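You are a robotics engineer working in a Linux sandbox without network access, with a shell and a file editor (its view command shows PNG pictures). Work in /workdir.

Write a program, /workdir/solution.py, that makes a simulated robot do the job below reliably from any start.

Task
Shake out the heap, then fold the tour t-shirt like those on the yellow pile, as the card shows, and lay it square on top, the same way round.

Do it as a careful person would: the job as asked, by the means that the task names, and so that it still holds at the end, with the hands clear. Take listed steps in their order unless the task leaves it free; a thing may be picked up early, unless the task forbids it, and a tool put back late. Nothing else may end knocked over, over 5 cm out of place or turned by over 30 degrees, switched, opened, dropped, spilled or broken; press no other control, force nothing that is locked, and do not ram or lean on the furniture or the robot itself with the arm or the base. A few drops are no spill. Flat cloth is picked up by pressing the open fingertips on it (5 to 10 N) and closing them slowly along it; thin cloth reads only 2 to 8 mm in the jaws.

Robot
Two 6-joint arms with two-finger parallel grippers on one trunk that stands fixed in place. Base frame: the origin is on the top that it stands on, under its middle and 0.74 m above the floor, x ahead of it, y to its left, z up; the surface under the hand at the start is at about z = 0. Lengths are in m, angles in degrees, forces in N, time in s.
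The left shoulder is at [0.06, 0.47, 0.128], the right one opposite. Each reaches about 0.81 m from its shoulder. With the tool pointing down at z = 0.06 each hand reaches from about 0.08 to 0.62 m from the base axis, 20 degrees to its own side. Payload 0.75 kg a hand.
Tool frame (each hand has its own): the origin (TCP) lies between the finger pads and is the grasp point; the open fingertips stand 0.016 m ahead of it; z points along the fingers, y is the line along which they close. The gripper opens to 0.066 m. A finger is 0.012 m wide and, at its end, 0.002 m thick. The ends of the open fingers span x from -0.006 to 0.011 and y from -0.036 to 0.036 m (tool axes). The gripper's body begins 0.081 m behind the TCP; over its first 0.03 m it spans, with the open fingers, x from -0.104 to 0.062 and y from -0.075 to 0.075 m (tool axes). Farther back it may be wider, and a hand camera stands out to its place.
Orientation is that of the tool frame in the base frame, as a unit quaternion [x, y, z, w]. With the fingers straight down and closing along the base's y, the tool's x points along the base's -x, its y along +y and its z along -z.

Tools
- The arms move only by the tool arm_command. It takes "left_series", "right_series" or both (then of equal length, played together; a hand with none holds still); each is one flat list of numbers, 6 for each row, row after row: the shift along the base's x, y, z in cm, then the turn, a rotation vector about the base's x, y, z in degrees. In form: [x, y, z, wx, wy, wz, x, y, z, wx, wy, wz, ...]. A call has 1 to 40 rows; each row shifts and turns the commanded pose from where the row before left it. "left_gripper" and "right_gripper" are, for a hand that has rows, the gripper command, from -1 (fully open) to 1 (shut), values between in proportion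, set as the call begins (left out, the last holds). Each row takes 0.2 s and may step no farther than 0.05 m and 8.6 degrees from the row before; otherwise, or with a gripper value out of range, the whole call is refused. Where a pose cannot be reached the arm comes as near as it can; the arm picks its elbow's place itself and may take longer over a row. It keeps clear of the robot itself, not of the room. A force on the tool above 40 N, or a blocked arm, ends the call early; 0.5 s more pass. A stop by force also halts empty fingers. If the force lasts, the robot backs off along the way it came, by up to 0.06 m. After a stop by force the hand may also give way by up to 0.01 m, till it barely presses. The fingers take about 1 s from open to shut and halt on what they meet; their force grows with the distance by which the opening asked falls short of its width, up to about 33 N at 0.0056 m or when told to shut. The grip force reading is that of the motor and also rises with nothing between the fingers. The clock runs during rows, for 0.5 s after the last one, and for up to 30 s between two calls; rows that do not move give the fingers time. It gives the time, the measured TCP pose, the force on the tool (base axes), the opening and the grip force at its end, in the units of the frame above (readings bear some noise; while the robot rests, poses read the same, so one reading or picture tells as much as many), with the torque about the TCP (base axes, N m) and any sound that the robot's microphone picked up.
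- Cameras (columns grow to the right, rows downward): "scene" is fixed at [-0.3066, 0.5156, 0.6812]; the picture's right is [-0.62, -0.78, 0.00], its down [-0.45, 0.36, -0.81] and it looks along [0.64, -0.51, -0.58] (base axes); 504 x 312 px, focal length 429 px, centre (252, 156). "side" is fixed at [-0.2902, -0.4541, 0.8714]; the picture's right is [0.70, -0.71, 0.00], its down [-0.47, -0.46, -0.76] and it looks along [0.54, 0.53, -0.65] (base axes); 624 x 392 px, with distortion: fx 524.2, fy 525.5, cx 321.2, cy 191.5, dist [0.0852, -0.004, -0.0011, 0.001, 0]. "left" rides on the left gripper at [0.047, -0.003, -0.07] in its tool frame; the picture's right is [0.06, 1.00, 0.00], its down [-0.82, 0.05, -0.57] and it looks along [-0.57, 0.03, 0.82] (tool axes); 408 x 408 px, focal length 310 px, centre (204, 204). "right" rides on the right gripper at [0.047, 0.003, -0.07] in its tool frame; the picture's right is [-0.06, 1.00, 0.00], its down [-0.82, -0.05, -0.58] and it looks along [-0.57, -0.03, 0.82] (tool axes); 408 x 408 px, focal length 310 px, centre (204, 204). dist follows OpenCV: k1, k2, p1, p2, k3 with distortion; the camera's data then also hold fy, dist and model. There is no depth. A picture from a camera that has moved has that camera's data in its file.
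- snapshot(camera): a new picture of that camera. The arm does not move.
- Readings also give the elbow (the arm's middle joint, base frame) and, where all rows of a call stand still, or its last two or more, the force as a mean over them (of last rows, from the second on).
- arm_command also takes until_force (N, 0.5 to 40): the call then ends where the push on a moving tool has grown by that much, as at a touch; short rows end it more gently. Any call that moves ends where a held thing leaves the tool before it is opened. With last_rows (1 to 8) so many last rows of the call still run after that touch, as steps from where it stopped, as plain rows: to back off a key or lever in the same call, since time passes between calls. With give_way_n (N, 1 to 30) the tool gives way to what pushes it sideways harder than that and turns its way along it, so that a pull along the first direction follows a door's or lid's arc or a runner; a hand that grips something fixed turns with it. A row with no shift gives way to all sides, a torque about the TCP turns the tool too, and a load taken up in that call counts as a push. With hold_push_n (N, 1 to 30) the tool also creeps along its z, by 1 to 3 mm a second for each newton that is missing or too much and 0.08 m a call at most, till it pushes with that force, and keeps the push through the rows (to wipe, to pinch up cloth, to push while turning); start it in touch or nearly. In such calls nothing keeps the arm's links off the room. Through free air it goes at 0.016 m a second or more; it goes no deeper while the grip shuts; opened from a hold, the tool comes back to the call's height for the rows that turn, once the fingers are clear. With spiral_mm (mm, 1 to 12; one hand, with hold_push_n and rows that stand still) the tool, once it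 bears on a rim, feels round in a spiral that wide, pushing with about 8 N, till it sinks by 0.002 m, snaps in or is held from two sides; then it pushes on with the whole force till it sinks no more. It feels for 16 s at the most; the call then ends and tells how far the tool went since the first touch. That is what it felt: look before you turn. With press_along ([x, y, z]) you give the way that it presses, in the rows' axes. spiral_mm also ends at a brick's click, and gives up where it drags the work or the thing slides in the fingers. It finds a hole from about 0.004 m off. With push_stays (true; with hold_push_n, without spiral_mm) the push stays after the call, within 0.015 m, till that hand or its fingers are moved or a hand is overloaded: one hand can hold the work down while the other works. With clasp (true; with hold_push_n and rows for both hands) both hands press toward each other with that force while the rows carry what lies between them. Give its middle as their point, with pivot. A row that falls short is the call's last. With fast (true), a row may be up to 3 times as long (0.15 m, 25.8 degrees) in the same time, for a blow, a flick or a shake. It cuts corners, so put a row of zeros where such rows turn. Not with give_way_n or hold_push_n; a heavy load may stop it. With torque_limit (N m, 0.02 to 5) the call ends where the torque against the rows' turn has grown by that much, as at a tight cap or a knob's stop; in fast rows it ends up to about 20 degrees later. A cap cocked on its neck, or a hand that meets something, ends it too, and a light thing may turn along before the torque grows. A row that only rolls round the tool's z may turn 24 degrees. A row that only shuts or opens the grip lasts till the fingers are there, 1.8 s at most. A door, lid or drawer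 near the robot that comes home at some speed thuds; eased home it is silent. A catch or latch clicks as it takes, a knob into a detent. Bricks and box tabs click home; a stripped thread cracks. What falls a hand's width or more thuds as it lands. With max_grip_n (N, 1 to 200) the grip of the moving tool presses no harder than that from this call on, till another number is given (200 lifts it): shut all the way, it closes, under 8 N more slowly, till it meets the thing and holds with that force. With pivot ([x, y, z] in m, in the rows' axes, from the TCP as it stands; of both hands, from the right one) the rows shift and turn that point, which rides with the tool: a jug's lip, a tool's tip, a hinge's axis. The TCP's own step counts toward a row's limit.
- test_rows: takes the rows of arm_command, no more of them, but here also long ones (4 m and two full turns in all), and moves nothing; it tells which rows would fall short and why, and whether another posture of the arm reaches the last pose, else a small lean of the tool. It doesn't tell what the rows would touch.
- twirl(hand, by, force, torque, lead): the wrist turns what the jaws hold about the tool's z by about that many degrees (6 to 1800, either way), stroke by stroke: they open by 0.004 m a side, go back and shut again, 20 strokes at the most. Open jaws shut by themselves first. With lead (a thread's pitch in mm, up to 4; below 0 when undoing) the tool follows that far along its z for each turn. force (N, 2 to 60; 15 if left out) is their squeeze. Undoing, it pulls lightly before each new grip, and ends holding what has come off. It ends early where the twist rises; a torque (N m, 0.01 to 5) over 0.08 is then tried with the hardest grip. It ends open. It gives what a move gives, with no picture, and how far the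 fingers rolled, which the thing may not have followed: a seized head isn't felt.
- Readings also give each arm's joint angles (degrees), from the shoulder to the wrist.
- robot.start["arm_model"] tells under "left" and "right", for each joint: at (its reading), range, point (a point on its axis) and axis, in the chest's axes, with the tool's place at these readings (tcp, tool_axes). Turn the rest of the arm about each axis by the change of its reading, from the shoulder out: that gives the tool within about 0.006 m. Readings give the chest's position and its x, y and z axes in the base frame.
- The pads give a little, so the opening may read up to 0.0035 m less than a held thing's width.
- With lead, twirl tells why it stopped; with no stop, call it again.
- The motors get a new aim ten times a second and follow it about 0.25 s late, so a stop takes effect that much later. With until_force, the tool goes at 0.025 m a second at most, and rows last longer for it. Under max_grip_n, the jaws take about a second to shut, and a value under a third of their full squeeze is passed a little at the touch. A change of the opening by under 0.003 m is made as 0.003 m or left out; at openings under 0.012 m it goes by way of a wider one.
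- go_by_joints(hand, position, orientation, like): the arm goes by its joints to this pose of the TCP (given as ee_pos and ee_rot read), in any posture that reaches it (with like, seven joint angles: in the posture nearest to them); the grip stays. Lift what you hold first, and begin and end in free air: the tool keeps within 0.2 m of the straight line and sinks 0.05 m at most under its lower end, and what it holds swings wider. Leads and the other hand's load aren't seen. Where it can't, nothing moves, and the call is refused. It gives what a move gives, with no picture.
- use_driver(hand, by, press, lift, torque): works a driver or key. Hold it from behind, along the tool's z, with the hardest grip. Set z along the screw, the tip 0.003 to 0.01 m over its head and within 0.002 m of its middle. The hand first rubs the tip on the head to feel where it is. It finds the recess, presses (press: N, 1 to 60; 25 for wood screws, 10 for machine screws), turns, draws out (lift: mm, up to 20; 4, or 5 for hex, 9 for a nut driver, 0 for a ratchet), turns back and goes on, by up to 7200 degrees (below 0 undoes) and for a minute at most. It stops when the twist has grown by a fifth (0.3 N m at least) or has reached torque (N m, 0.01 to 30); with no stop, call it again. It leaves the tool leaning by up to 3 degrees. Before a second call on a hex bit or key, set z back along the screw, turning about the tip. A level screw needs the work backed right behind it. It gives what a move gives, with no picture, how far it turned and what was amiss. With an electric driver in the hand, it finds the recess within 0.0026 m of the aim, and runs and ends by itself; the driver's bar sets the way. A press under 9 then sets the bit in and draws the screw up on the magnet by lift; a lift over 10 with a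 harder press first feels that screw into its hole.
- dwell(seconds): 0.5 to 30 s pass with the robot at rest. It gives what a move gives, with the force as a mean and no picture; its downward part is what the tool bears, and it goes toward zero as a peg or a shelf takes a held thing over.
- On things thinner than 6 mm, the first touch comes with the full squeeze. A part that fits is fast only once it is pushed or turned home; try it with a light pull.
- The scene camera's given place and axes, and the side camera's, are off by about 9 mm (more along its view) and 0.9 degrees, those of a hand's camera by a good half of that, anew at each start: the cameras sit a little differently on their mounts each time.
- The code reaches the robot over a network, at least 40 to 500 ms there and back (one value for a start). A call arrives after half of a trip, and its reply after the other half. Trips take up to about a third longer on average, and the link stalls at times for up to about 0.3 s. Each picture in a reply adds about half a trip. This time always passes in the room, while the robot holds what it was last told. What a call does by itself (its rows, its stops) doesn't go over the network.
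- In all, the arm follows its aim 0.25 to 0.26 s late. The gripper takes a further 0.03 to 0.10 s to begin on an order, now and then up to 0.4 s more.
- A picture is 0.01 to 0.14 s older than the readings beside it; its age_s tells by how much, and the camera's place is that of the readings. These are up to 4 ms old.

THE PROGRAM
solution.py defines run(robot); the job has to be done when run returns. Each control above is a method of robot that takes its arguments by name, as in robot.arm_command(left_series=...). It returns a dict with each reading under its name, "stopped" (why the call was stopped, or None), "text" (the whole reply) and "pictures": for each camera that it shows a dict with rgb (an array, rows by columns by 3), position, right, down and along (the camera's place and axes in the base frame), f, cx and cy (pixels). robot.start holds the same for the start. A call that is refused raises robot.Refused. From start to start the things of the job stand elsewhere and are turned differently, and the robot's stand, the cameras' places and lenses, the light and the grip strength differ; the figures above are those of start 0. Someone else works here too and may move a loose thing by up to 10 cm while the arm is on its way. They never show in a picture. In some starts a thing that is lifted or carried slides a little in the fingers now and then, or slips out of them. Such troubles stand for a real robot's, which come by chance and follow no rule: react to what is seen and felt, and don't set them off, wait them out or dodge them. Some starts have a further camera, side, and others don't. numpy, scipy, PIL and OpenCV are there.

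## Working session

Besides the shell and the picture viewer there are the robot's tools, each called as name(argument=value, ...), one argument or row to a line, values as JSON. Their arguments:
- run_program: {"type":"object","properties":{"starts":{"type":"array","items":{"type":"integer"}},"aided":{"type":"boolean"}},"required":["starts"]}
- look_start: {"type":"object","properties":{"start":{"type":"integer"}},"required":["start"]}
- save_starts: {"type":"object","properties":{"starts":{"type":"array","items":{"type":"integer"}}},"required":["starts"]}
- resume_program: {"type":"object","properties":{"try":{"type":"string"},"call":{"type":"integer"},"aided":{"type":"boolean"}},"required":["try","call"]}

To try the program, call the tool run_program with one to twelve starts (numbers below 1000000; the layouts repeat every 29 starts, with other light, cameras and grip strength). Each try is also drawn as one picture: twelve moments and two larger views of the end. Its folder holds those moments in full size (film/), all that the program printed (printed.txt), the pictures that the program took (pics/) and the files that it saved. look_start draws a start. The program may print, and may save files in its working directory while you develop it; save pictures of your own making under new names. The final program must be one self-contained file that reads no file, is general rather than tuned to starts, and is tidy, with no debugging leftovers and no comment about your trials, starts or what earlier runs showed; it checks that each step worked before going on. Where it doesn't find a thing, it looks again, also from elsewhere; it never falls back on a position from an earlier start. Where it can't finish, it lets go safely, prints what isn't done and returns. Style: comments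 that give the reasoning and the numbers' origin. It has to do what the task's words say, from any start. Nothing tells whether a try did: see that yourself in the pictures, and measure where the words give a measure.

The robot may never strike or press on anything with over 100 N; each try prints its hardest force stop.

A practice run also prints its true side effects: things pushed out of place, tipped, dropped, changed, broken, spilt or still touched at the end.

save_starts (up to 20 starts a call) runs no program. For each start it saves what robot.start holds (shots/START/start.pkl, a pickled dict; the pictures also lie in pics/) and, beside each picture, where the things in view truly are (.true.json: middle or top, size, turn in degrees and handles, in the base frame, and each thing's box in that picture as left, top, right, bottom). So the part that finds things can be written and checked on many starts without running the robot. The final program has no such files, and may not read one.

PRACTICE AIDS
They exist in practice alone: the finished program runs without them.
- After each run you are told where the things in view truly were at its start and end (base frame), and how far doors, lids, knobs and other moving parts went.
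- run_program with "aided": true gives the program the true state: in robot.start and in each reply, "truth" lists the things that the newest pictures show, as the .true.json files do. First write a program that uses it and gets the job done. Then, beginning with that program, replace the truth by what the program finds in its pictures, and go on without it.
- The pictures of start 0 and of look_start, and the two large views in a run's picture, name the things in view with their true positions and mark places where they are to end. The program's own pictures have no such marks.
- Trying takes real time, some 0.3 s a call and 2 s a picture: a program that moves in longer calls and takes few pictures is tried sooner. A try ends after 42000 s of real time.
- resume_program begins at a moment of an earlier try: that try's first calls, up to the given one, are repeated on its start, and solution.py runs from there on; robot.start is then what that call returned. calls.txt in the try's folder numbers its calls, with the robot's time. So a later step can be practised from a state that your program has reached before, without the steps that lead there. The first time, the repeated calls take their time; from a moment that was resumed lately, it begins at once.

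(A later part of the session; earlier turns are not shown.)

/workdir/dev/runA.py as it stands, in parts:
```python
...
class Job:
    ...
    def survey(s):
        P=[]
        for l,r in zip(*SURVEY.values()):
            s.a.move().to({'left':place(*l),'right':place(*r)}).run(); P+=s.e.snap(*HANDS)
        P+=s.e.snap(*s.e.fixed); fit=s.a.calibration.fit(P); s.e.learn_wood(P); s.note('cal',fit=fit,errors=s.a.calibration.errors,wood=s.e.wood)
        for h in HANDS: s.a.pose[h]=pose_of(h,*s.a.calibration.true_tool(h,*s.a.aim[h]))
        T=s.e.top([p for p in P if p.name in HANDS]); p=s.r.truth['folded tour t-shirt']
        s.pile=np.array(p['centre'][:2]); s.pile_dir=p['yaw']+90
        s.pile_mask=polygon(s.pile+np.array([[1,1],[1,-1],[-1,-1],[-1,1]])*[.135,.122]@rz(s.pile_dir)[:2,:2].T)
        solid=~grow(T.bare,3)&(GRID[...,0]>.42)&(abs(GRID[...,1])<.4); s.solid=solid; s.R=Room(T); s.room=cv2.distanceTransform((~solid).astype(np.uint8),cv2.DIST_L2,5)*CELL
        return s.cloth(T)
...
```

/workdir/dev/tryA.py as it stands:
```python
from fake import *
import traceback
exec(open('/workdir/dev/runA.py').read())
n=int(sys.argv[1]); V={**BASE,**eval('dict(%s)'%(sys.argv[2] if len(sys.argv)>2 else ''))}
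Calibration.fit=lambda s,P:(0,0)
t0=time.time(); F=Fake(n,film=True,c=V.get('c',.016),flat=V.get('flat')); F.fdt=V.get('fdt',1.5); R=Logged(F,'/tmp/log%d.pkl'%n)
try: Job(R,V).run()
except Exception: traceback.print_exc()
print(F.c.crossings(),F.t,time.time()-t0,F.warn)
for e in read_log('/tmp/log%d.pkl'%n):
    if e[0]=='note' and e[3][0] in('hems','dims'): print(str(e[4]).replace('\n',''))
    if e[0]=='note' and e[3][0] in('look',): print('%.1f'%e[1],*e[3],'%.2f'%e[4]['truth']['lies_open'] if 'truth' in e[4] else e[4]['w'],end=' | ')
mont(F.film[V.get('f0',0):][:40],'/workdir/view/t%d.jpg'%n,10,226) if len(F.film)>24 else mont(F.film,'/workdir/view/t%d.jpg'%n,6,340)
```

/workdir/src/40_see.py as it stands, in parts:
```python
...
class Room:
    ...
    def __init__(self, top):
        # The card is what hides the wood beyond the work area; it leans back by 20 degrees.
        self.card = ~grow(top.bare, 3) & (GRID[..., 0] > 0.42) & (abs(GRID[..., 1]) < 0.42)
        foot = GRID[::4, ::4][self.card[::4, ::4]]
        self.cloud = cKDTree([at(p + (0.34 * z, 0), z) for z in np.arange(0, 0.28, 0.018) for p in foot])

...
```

View /workdir/view/t0.jpg

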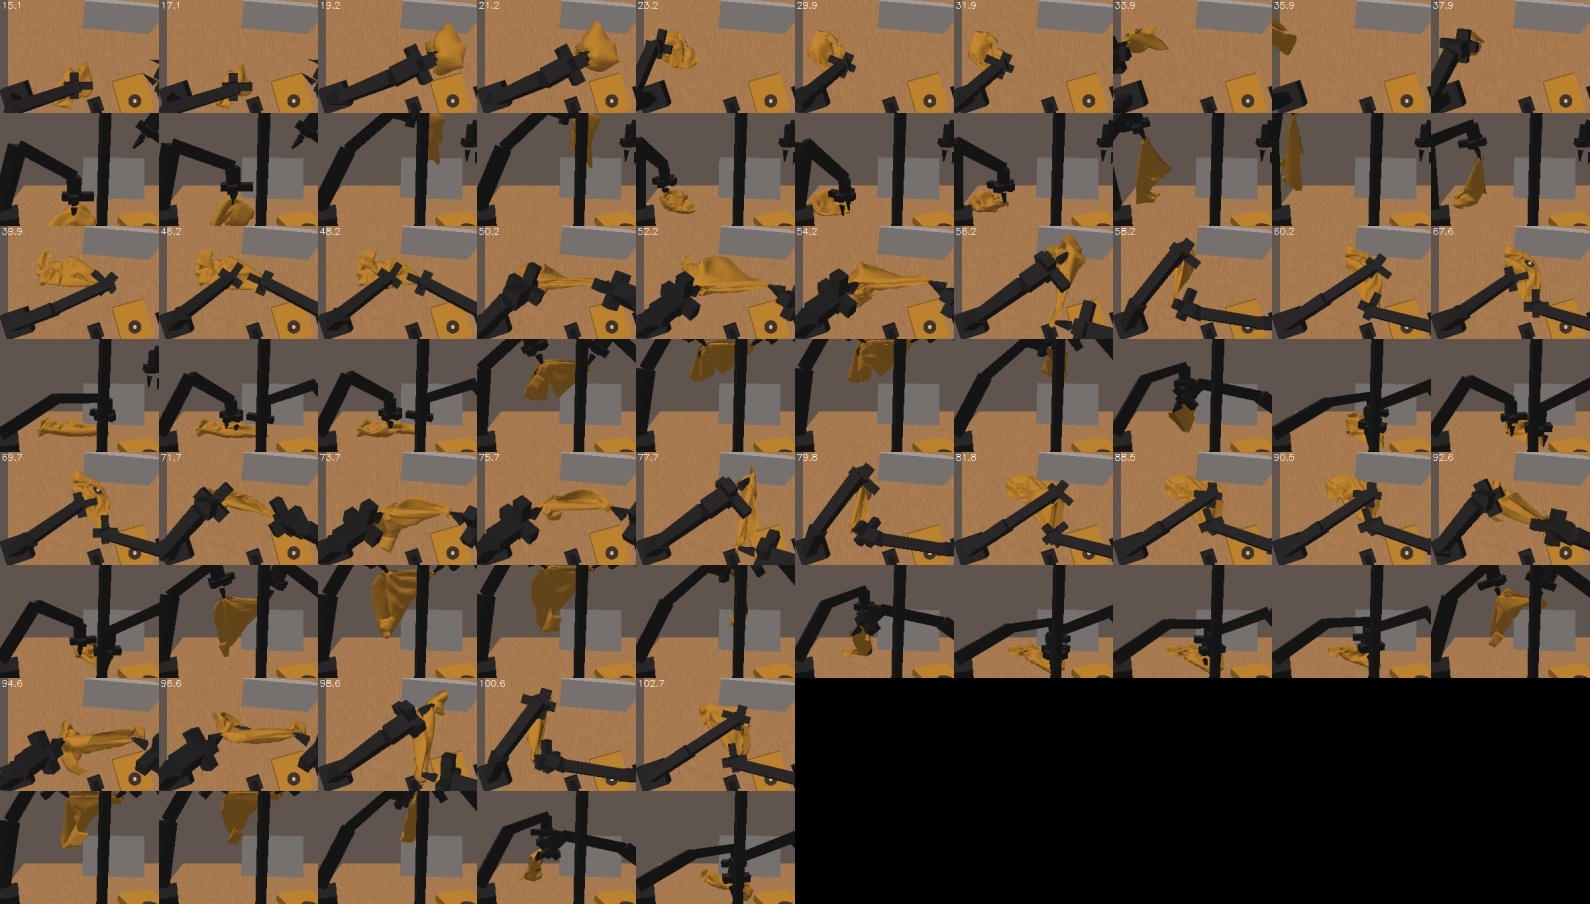

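```bash
cd /workdir/dev; sed -i 's/self.card = ~grow(top.bare, 3)/self.card = ~grow(top.seen, 3)/' ../src/40_see.py; sed -i 's/solid=~grow(T.bare,3)&(GRID\[...,0\]>.42)&(abs(GRID\[...,1\])<.4);/solid=Room(T).card;/' runA.py; (python3 tryA.py 0 "flat=((.28,-.03),80,-1),fdt=1.3,c=.011" > /tmp/o0 2>&1 &  python3 tryA.py 12 "flat=((.26,-.03),85,-1),scoop=30,c=.011,fdt=1.3" >/tmp/o1 2>&1; wait); cat /tmp/o0 /tmp/o1
```

```text
71 68.42000000000353 28.141690254211426 {'arms': (0.009, 44.7)}
13.9 look flat 1.02 | {'half': np.float64(0.14977103494136376), 'L': np.float64(0.45452300404946044), 'span': np.float64(0.469320354559573)}
25.6 look side1 0.70 | 38.1 look side-1 0.47 | 51.6 look hem fold 0.27 | 67.6 look done 0.22 | 84 69.62000000000329 26.524139642715454 {'overstretch': (0.009, 34.1), 'arms': (0.005, 41.1)}
13.9 look flat 1.02 | {'half': np.float64(0.14977109358155735), 'L': np.float64(0.45452268263655615), 'span': np.float64(0.46931993270614425)}
26.8 look side1 0.73 | 39.1 look side-1 0.58 | 52.4 look hem fold 0.37 | 68.8 look done 0.34 | 
```

View /workdir/view/t0.jpg

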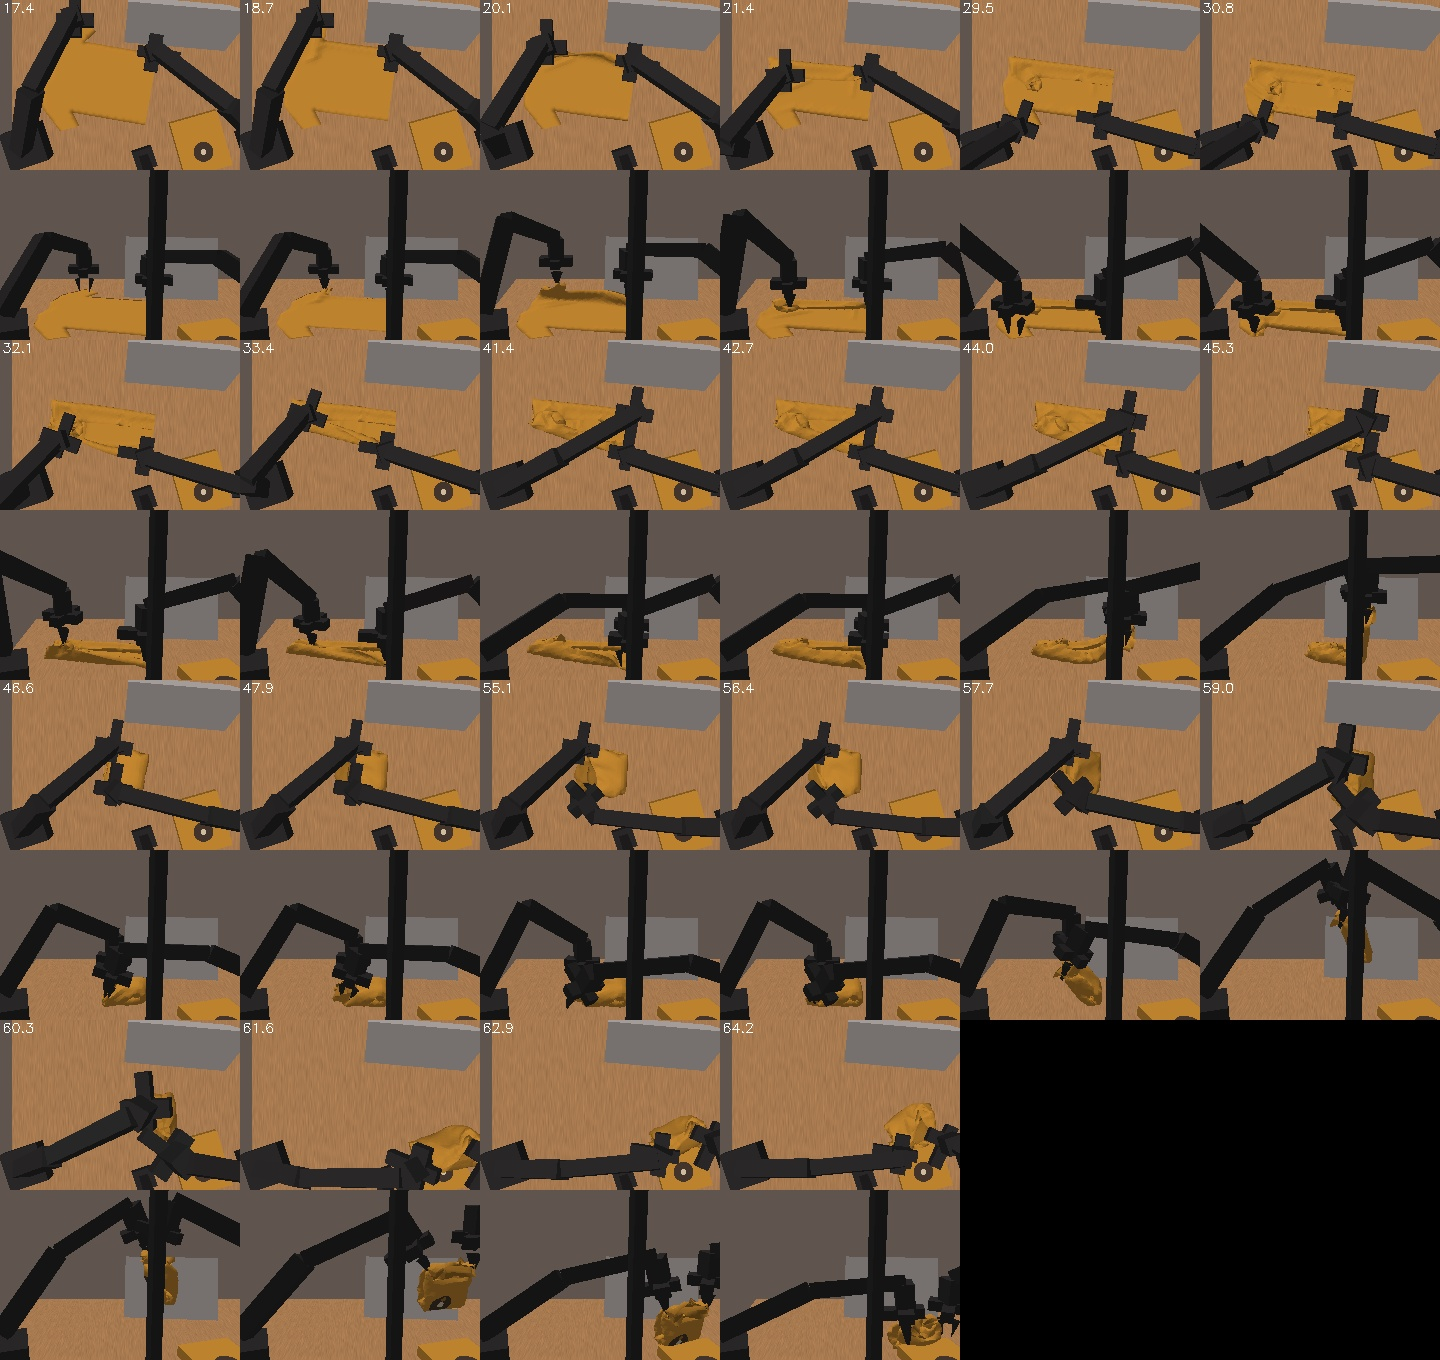

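```bash
cd /workdir; ls -la . src dev; wc -l src/*.py dev/*.py
```

```text
.:
total 48
drwxr-xr-x  9 agent agent 4096 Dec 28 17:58 .
drwxr-xr-x 22 root  root  4096 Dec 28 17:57 ..
drwxr-xr-x  2 agent agent 4096 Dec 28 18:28 dev
drwxr-xr-x  2 agent agent 4096 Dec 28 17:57 pics
drwxr-xr-x 17 agent agent 4096 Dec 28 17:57 runs
drwxr-xr-x 31 agent agent 4096 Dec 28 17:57 shots
-rw-r--r--  1 agent agent 4914 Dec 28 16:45 solution.py
drwxr-xr-x  2 agent agent 4096 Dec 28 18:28 src
drwxr-xr-x  3 agent agent 4096 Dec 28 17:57 start0
drwxr-xr-x  2 agent agent 4096 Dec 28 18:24 view

dev:
total 132
drwxr-xr-x 2 agent agent  4096 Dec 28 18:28 .
drwxr-xr-x 9 agent agent  4096 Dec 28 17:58 ..
-rw-r--r-- 1 agent agent  3573 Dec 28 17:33 ba0.py
-rw-r--r-- 1 agent agent  1732 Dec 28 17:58 ba1.py
-rw-r--r-- 1 agent agent  3279 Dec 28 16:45 cal_run.py
-rw-r--r-- 1 agent agent  1985 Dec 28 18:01 card.py
-rw-r--r-- 1 agent agent 15776 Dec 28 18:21 cloth.py
-rw-r--r-- 1 agent agent   981 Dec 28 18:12 col.py
-rw-r--r-- 1 agent agent   562 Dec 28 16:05 crop.py
-rw-r--r-- 1 agent agent 12911 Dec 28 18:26 fake.py
-rw-r--r-- 1 agent agent  9470 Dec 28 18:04 jit.py
-rw-r--r-- 1 agent agent  1635 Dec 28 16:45 kin.py
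-rw-r--r-- 1 agent agent   347 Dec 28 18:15 lib.py
-rw-r--r-- 1 agent agent  1284 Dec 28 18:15 logged.py
-rw-r--r-- 1 agent agent   687 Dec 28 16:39 m.py
-rw-r--r-- 1 agent agent  1140 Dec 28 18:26 many.py
-rw-r--r-- 1 agent agent   997 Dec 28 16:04 mont.py
-rw-r--r-- 1 agent agent 12814 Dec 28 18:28 runA.py
-rw-r--r-- 1 agent agent   671 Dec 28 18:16 sv.py
-rw-r--r-- 1 agent agent  1611 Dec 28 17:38 tips.py
-rw-r--r-- 1 agent agent  1193 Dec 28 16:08 top.py
-rw-r--r-- 1 agent agent   847 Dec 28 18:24 tryA.py

src:
total 48
drwxr-xr-x 2 agent agent  4096 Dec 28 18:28 .
drwxr-xr-x 9 agent agent  4096 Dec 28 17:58 ..
-rw-r--r-- 1 agent agent  5021 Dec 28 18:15 10_kin.py
-rw-r--r-- 1 agent agent 12569 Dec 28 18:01 20_cam.py
-rw-r--r-- 1 agent agent  6541 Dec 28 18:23 30_arms.py
-rw-r--r-- 1 agent agent  4833 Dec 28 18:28 40_see.py
   143 src/10_kin.py
   242 src/20_cam.py
   140 src/30_arms.py
   101 src/40_see.py
    61 dev/ba0.py
    27 dev/ba1.py
    47 dev/cal_run.py
    31 dev/card.py
   220 dev/cloth.py
    13 dev/col.py
     7 dev/crop.py
   167 dev/fake.py
   202 dev/jit.py
    30 dev/kin.py
     8 dev/lib.py
    27 dev/logged.py
    13 dev/m.py
    21 dev/many.py
    19 dev/mont.py
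   167 dev/runA.py
    11 dev/sv.py
    27 dev/tips.py
    20 dev/top.py
    13 dev/tryA.py
  1757 total
```

```bash
cd /workdir; cat src/10_kin.py src/30_arms.py
```

```text
import cv2
import numpy as np
from scipy.optimize import least_squares, minimize
from scipy.spatial import cKDTree
from scipy.spatial.transform import Rotation

HANDS = ("left", "right")
OTHER = {"left": "right", "right": "left"}
UP = np.array([0.0, 0.0, 1.0])


class Trouble(Exception):
    """A step did not have the effect that it should have had."""


# ---------------------------------------------------------------- geometry

def rx(deg):
    c, s = np.cos(np.radians(deg)), np.sin(np.radians(deg))
    return np.array([[1, 0, 0], [0, c, -s], [0, s, c]])


def ry(deg):
    c, s = np.cos(np.radians(deg)), np.sin(np.radians(deg))
    return np.array([[c, 0, s], [0, 1, 0], [-s, 0, c]])


def rz(deg):
    c, s = np.cos(np.radians(deg)), np.sin(np.radians(deg))
    return np.array([[c, -s, 0], [s, c, 0], [0, 0, 1]])


def turn(vector):
    """Rotation matrix of a rotation vector in degrees."""
    return cv2.Rodrigues(np.radians(np.asarray(vector, float)))[0]


def turn_vector(matrix):
    return Rotation.from_matrix(matrix).as_rotvec(degrees=True)


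def unit(v):
    v = np.asarray(v, float)
    return v / np.maximum(np.linalg.norm(v, axis=-1, keepdims=True), 1e-12)


def length(v):
    return np.linalg.norm(v, axis=-1)


def heading(v):
    return np.degrees(np.arctan2(v[1], v[0]))


def toward(deg):
    return rz(deg)[:, 0]


def wrap(deg):
    return (deg + 180) % 360 - 180


def at(xy, z):
    return np.array([xy[0], xy[1], z], float)


# -------------------------------------------------------------- kinematics
# Link lengths, the upper arm's crank angle and the joint ranges are those of
# robot.start["arm_model"], less its third joint, which is locked.

SHOULDER = {"left": np.array([0.06, 0.47, 0.128]), "right": np.array([0.06, -0.47, 0.128])}
UPPER_ARM, FOREARM, HAND, CRANK = 0.3059, 0.300, 0.1997, 11.25
JOINT_LOW = np.array([-175.0, -104, 2, -175, -105, -175])
JOINT_HIGH = np.array([175.0, 70, 178, 175, 126, 175])
FLANGE = np.array([[0.0, 0, 1], [0, 1, 0], [-1, 0, 0]])
TIP = 0.016          # the fingertips stand this far ahead of the TCP
FULL_OPENING = 0.066


def links(hand, q):
    """Elbow, wrist, TCP and tool axes at the joint angles q (right-handed on both arms)."""
    fore = rz(q[0]) @ ry(q[1] + q[2] - 90)
    elbow = SHOULDER[hand] + rz(q[0]) @ ry(q[1] + CRANK)[:, 2] * UPPER_ARM
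    wrist = elbow + fore[:, 0] * FOREARM
    axes = fore @ rx(q[3]) @ ry(q[4]) @ rx(q[5]) @ FLANGE
    return elbow, wrist, wrist + axes[:, 2] * HAND, axes


def joints(hand, pos, axes):
    """Joint angles for a pose, elbow up and wrist bent forward; beyond reach, the arm is straight."""
    w = pos - axes[:, 2] * HAND - SHOULDER[hand]
    d = np.clip(length(w), 0.05, UPPER_ARM + FOREARM - 1e-6)
    raised = np.arccos((UPPER_ARM**2 + d * d - FOREARM**2) / (2 * UPPER_ARM * d))
    shoulder = np.degrees(np.arctan2(length(w[:2]), w[2]) - raised) - CRANK
    elbow = np.degrees(np.arccos((d * d - UPPER_ARM**2 - FOREARM**2) / (2 * UPPER_ARM * FOREARM))) + CRANK
    m = (rz(heading(w)) @ ry(shoulder + elbow - 90)).T @ axes @ FLANGE.T
    wrist = [np.arctan2(m[1, 0], -m[2, 0]), np.arccos(np.clip(m[0, 0], -1, 1)), np.arctan2(m[0, 1], m[0, 2])]
    return np.array([heading(w), shoulder, elbow, *np.degrees(wrist)])


# A pose is [x, y, z, out, side, roll]: the TCP, how far the fingers lean from straight down
# (away from the shoulder, and to the left of that) and their roll; at roll 0 they close across
# the arm's own upright plane. Straight lines between such poses never wind the wrist up.

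DOWN = ry(90) @ FLANGE
WRIST_REACH = UPPER_ARM + FOREARM - 0.009     # a quite straight elbow follows badly


def place(point, out=0.0, side=0.0, roll=0.0):
    return np.r_[point, out, side, roll].astype(float)


def bearing(hand, point):
    return heading(np.asarray(point)[:2] - SHOULDER[hand][:2])


def axes_of(hand, pose):
    return rz(bearing(hand, pose)) @ turn((pose[4], -pose[3], 0)) @ DOWN @ rz(pose[5])


def pose_of(hand, pos, axes):
    local = rz(-bearing(hand, pos)) @ axes
    lean = unit(np.cross(-UP, local[:, 2])) * np.degrees(np.arccos(np.clip(-local[2, 2], -1, 1)))
    return place(pos, -lean[1], lean[0], heading((DOWN.T @ turn(-lean) @ local)[:, 0]))


def beyond(hand, pose):
    """How far a pose is out of reach in metres, a degree past a joint's range counting 1 mm."""
    axes = axes_of(hand, pose)
    q = joints(hand, pose[:3], axes)
    past = np.maximum(JOINT_LOW + 3 - q, q - JOINT_HIGH + 3).max()
    return max(length(pose[:3] - axes[:, 2] * HAND - SHOULDER[hand]) - WRIST_REACH, past / 1000, 0)


def eased(hand, pose):
    """The pose, leaning as much farther out as its place calls for, or else drawn in."""
    pose = np.array(pose, float)
    outward = pose[:3] - SHOULDER[hand]
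    straight = np.degrees(np.arctan2(length(outward[:2]), -outward[2]))
    while beyond(hand, pose) > 0 and pose[3] < straight - 15:    # short of the wrist's singularity
        pose[3] += 1
    pose[:2] -= unit(outward[:2]) * beyond(hand, pose)
    return pose
# -------------------------------------------------------------------- arms

ROW = 0.2                           # seconds
PLAIN_ROW, FAST_ROW = (0.049, 8.4), (0.147, 25.0)     # a little under the limits of a row
BRISK, CALM, GENTLE = 0.5, 0.25, 0.1    # speeds in m/s


class Arms:
    """Both arms, with the poses that they were last sent to, all in true (calibrated) terms."""

    def __init__(self, robot):
        self.robot, self.reply = robot, robot.start
        self.calibration = Calibration(set(robot.start["pictures"]) | set(HANDS))
        self.opening = {h: robot.start[h + "_width"] for h in HANDS}
        self.aim, self.pose = {}, {}
        self.take_readings()

    def reading(self, hand):
        return (np.array(self.reply[hand + "_ee_pos"], float),
                Rotation.from_quat(self.reply[hand + "_ee_rot"]).as_matrix())

    def tool(self, hand):
        return self.calibration.true_tool(hand, *self.reading(hand))

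    def take_readings(self):
        """After a stop the robot aims at where its hands are, and so must the next rows."""
        for hand in HANDS:
            self.aim[hand] = self.reading(hand)
            self.pose[hand] = pose_of(hand, *self.tool(hand))

    def width(self, hand):
        return self.reply[hand + "_width"]

    def holds(self, hand):
        """Empty shut jaws read 0, and cloth in them 2 mm or more."""
        return self.opening[hand] == 0 and self.width(hand) > 0.0007

    def move(self):
        return Move(self)

    def play(self, paths, openings, **options):
        """Run one row for each pose of the paths; returns why the robot stopped, if it did."""
        moving = [h for h in HANDS if h in openings or np.ptp(paths[h], axis=0).any()]
        aims = {h: [self.aim[h]] + [self.calibration.reading_for(h, p[:3], axes_of(h, p)) for p in paths[h][1:]]
                for h in moving or HANDS}
        rows = np.array([[np.r_[b[0] - a[0], turn_vector(b[1] @ a[1].T)] for a, b in zip(aim, aim[1:])]
                         for aim in aims.values()])
        steps = np.stack([length(rows[..., :3]), length(rows[..., 3:])], axis=-1).max(axis=0)
        fast = bool((steps > PLAIN_ROW).any()) and "hold_push_n" not in options
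        parts = np.maximum(np.ceil((steps / (FAST_ROW if fast else PLAIN_ROW)).max(axis=1)), 1).astype(int)
        rows = np.repeat(rows / parts[:, None], parts, axis=1) * [100, 100, 100, 1, 1, 1]
        if fast:
            options["fast"] = True
        for hand, opening in openings.items():
            options[hand + "_gripper"] = 1 - 2 * opening / FULL_OPENING
        self.opening.update(openings)
        for first in range(0, rows.shape[1], 40):
            series = {h + "_series": r[first:first + 40].ravel().round(4).tolist() for h, r in zip(aims, rows)}
            self.reply = self.robot.arm_command(**series, **options)
            if self.reply["stopped"]:
                self.take_readings()
                return self.reply["stopped"]
        for hand in aims:
            self.aim[hand], self.pose[hand] = aims[hand][-1], paths[hand][-1]
        return None


class Move:
    """Legs of a movement of both hands, gathered so that they run without a halt between them."""

    def __init__(self, arms):
        self.arms = arms
        self.paths = {h: [arms.pose[h]] for h in HANDS}
        self.last = dict(arms.pose)

    def to(self, goals, speed=BRISK, rows=None):
        """A straight leg to a pose, or to a point with the fingers as they are, for each hand named."""
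        goals = {h: np.r_[g, self.last[h][len(g):]] for h, g in goals.items()}
        if rows is None:
            steps = [eased(h, g) - self.paths[h][-1] for h, g in goals.items()]
            rows = max(int(np.ceil(max(length(s[:3]) / (speed * ROW), length(s[3:]) / 21, 0.1))) for s in steps)
        for hand, path in self.paths.items():
            if hand in goals:
                path += [eased(hand, p) for p in np.linspace(path[-1], eased(hand, goals[hand]), rows + 1)[1:]]
            else:
                path += [path[-1]] * rows
        self.last.update(goals)
        return self

    def by(self, shift, hands=HANDS, speed=BRISK, rows=None):
        return self.to({h: self.last[h][:3] + shift for h in hands}, speed, rows)

    def wait(self, seconds):
        return self.to({}, rows=round(seconds / ROW))

    def run(self, openings=None, **options):
        return self.arms.play(self.paths, openings or {}, **options)


def fingertips(axes, opening):
    """The corners of both fingers' ends, from the TCP."""
    return np.array([[x, y * opening / 2, TIP] for x in (-0.004, 0.008) for y in (-1, 1)]) @ axes.T


def touching(hand, xy, z, axes, opening=FULL_OPENING):
    """The pose with the middle between the fingertips over xy and the lowest of them at z."""
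    tips = fingertips(axes, opening)
    return pose_of(hand, at(xy - tips.mean(axis=0)[:2], z - tips[:, 2].min()), axes)


def pinch_pose(hand, xy, closing, room, z=0.0, roll_near=0.0, slack=40, scoop=0.0):
    """A pose for a pinch at xy that closes along the heading given, within the slack, or None.

    Both fingertips have to bear, so a far reach leans the tool about its closing line only.
    Beyond 38 degrees the gripper's body would come within 1 cm of the table.
    """
    found = []
    for off in np.arange(-(slack // 10) * 10, slack + 1, 10):
        for flip in (0, 180):
            upright = rz(closing + off + flip - 90) @ DOWN
            for lean in sorted(range(-36, 37, 4), key=abs) if scoop == 0 else (0, -8, 8, -16, 16):
                if np.hypot(lean, scoop) > 40:
                    break
                tilt = turn(upright[:, 1] * lean) @ turn(np.cross(toward(closing + off), UP) * -scoop)
                pose = touching(hand, xy, z, tilt @ upright)
                if abs(pose[5]) < 168 and beyond(hand, pose) == 0 and room.gap(hand, pose) > 0.008:
                    found.append((abs(off) + 0.7 * abs(lean) + 0.1 * abs(pose[5] - roll_near), pose))
                    break
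    return min(found, key=lambda f: f[0])[1] if found else None


def viewing(hand, point, target, roll):
    """The pose at point, near the roll given, from which the hand's camera looks at the target."""
    point = np.asarray(point, float)
    axes = axes_of(hand, place(point, roll=roll))
    for _ in range(3):
        offset, camera = MOUNT[hand]
        sight = unit(np.subtract(target, point + axes @ offset))
        axes = turn(np.degrees(np.cross(axes @ camera[:, 2], sight))) @ axes
    return pose_of(hand, point, axes)
```

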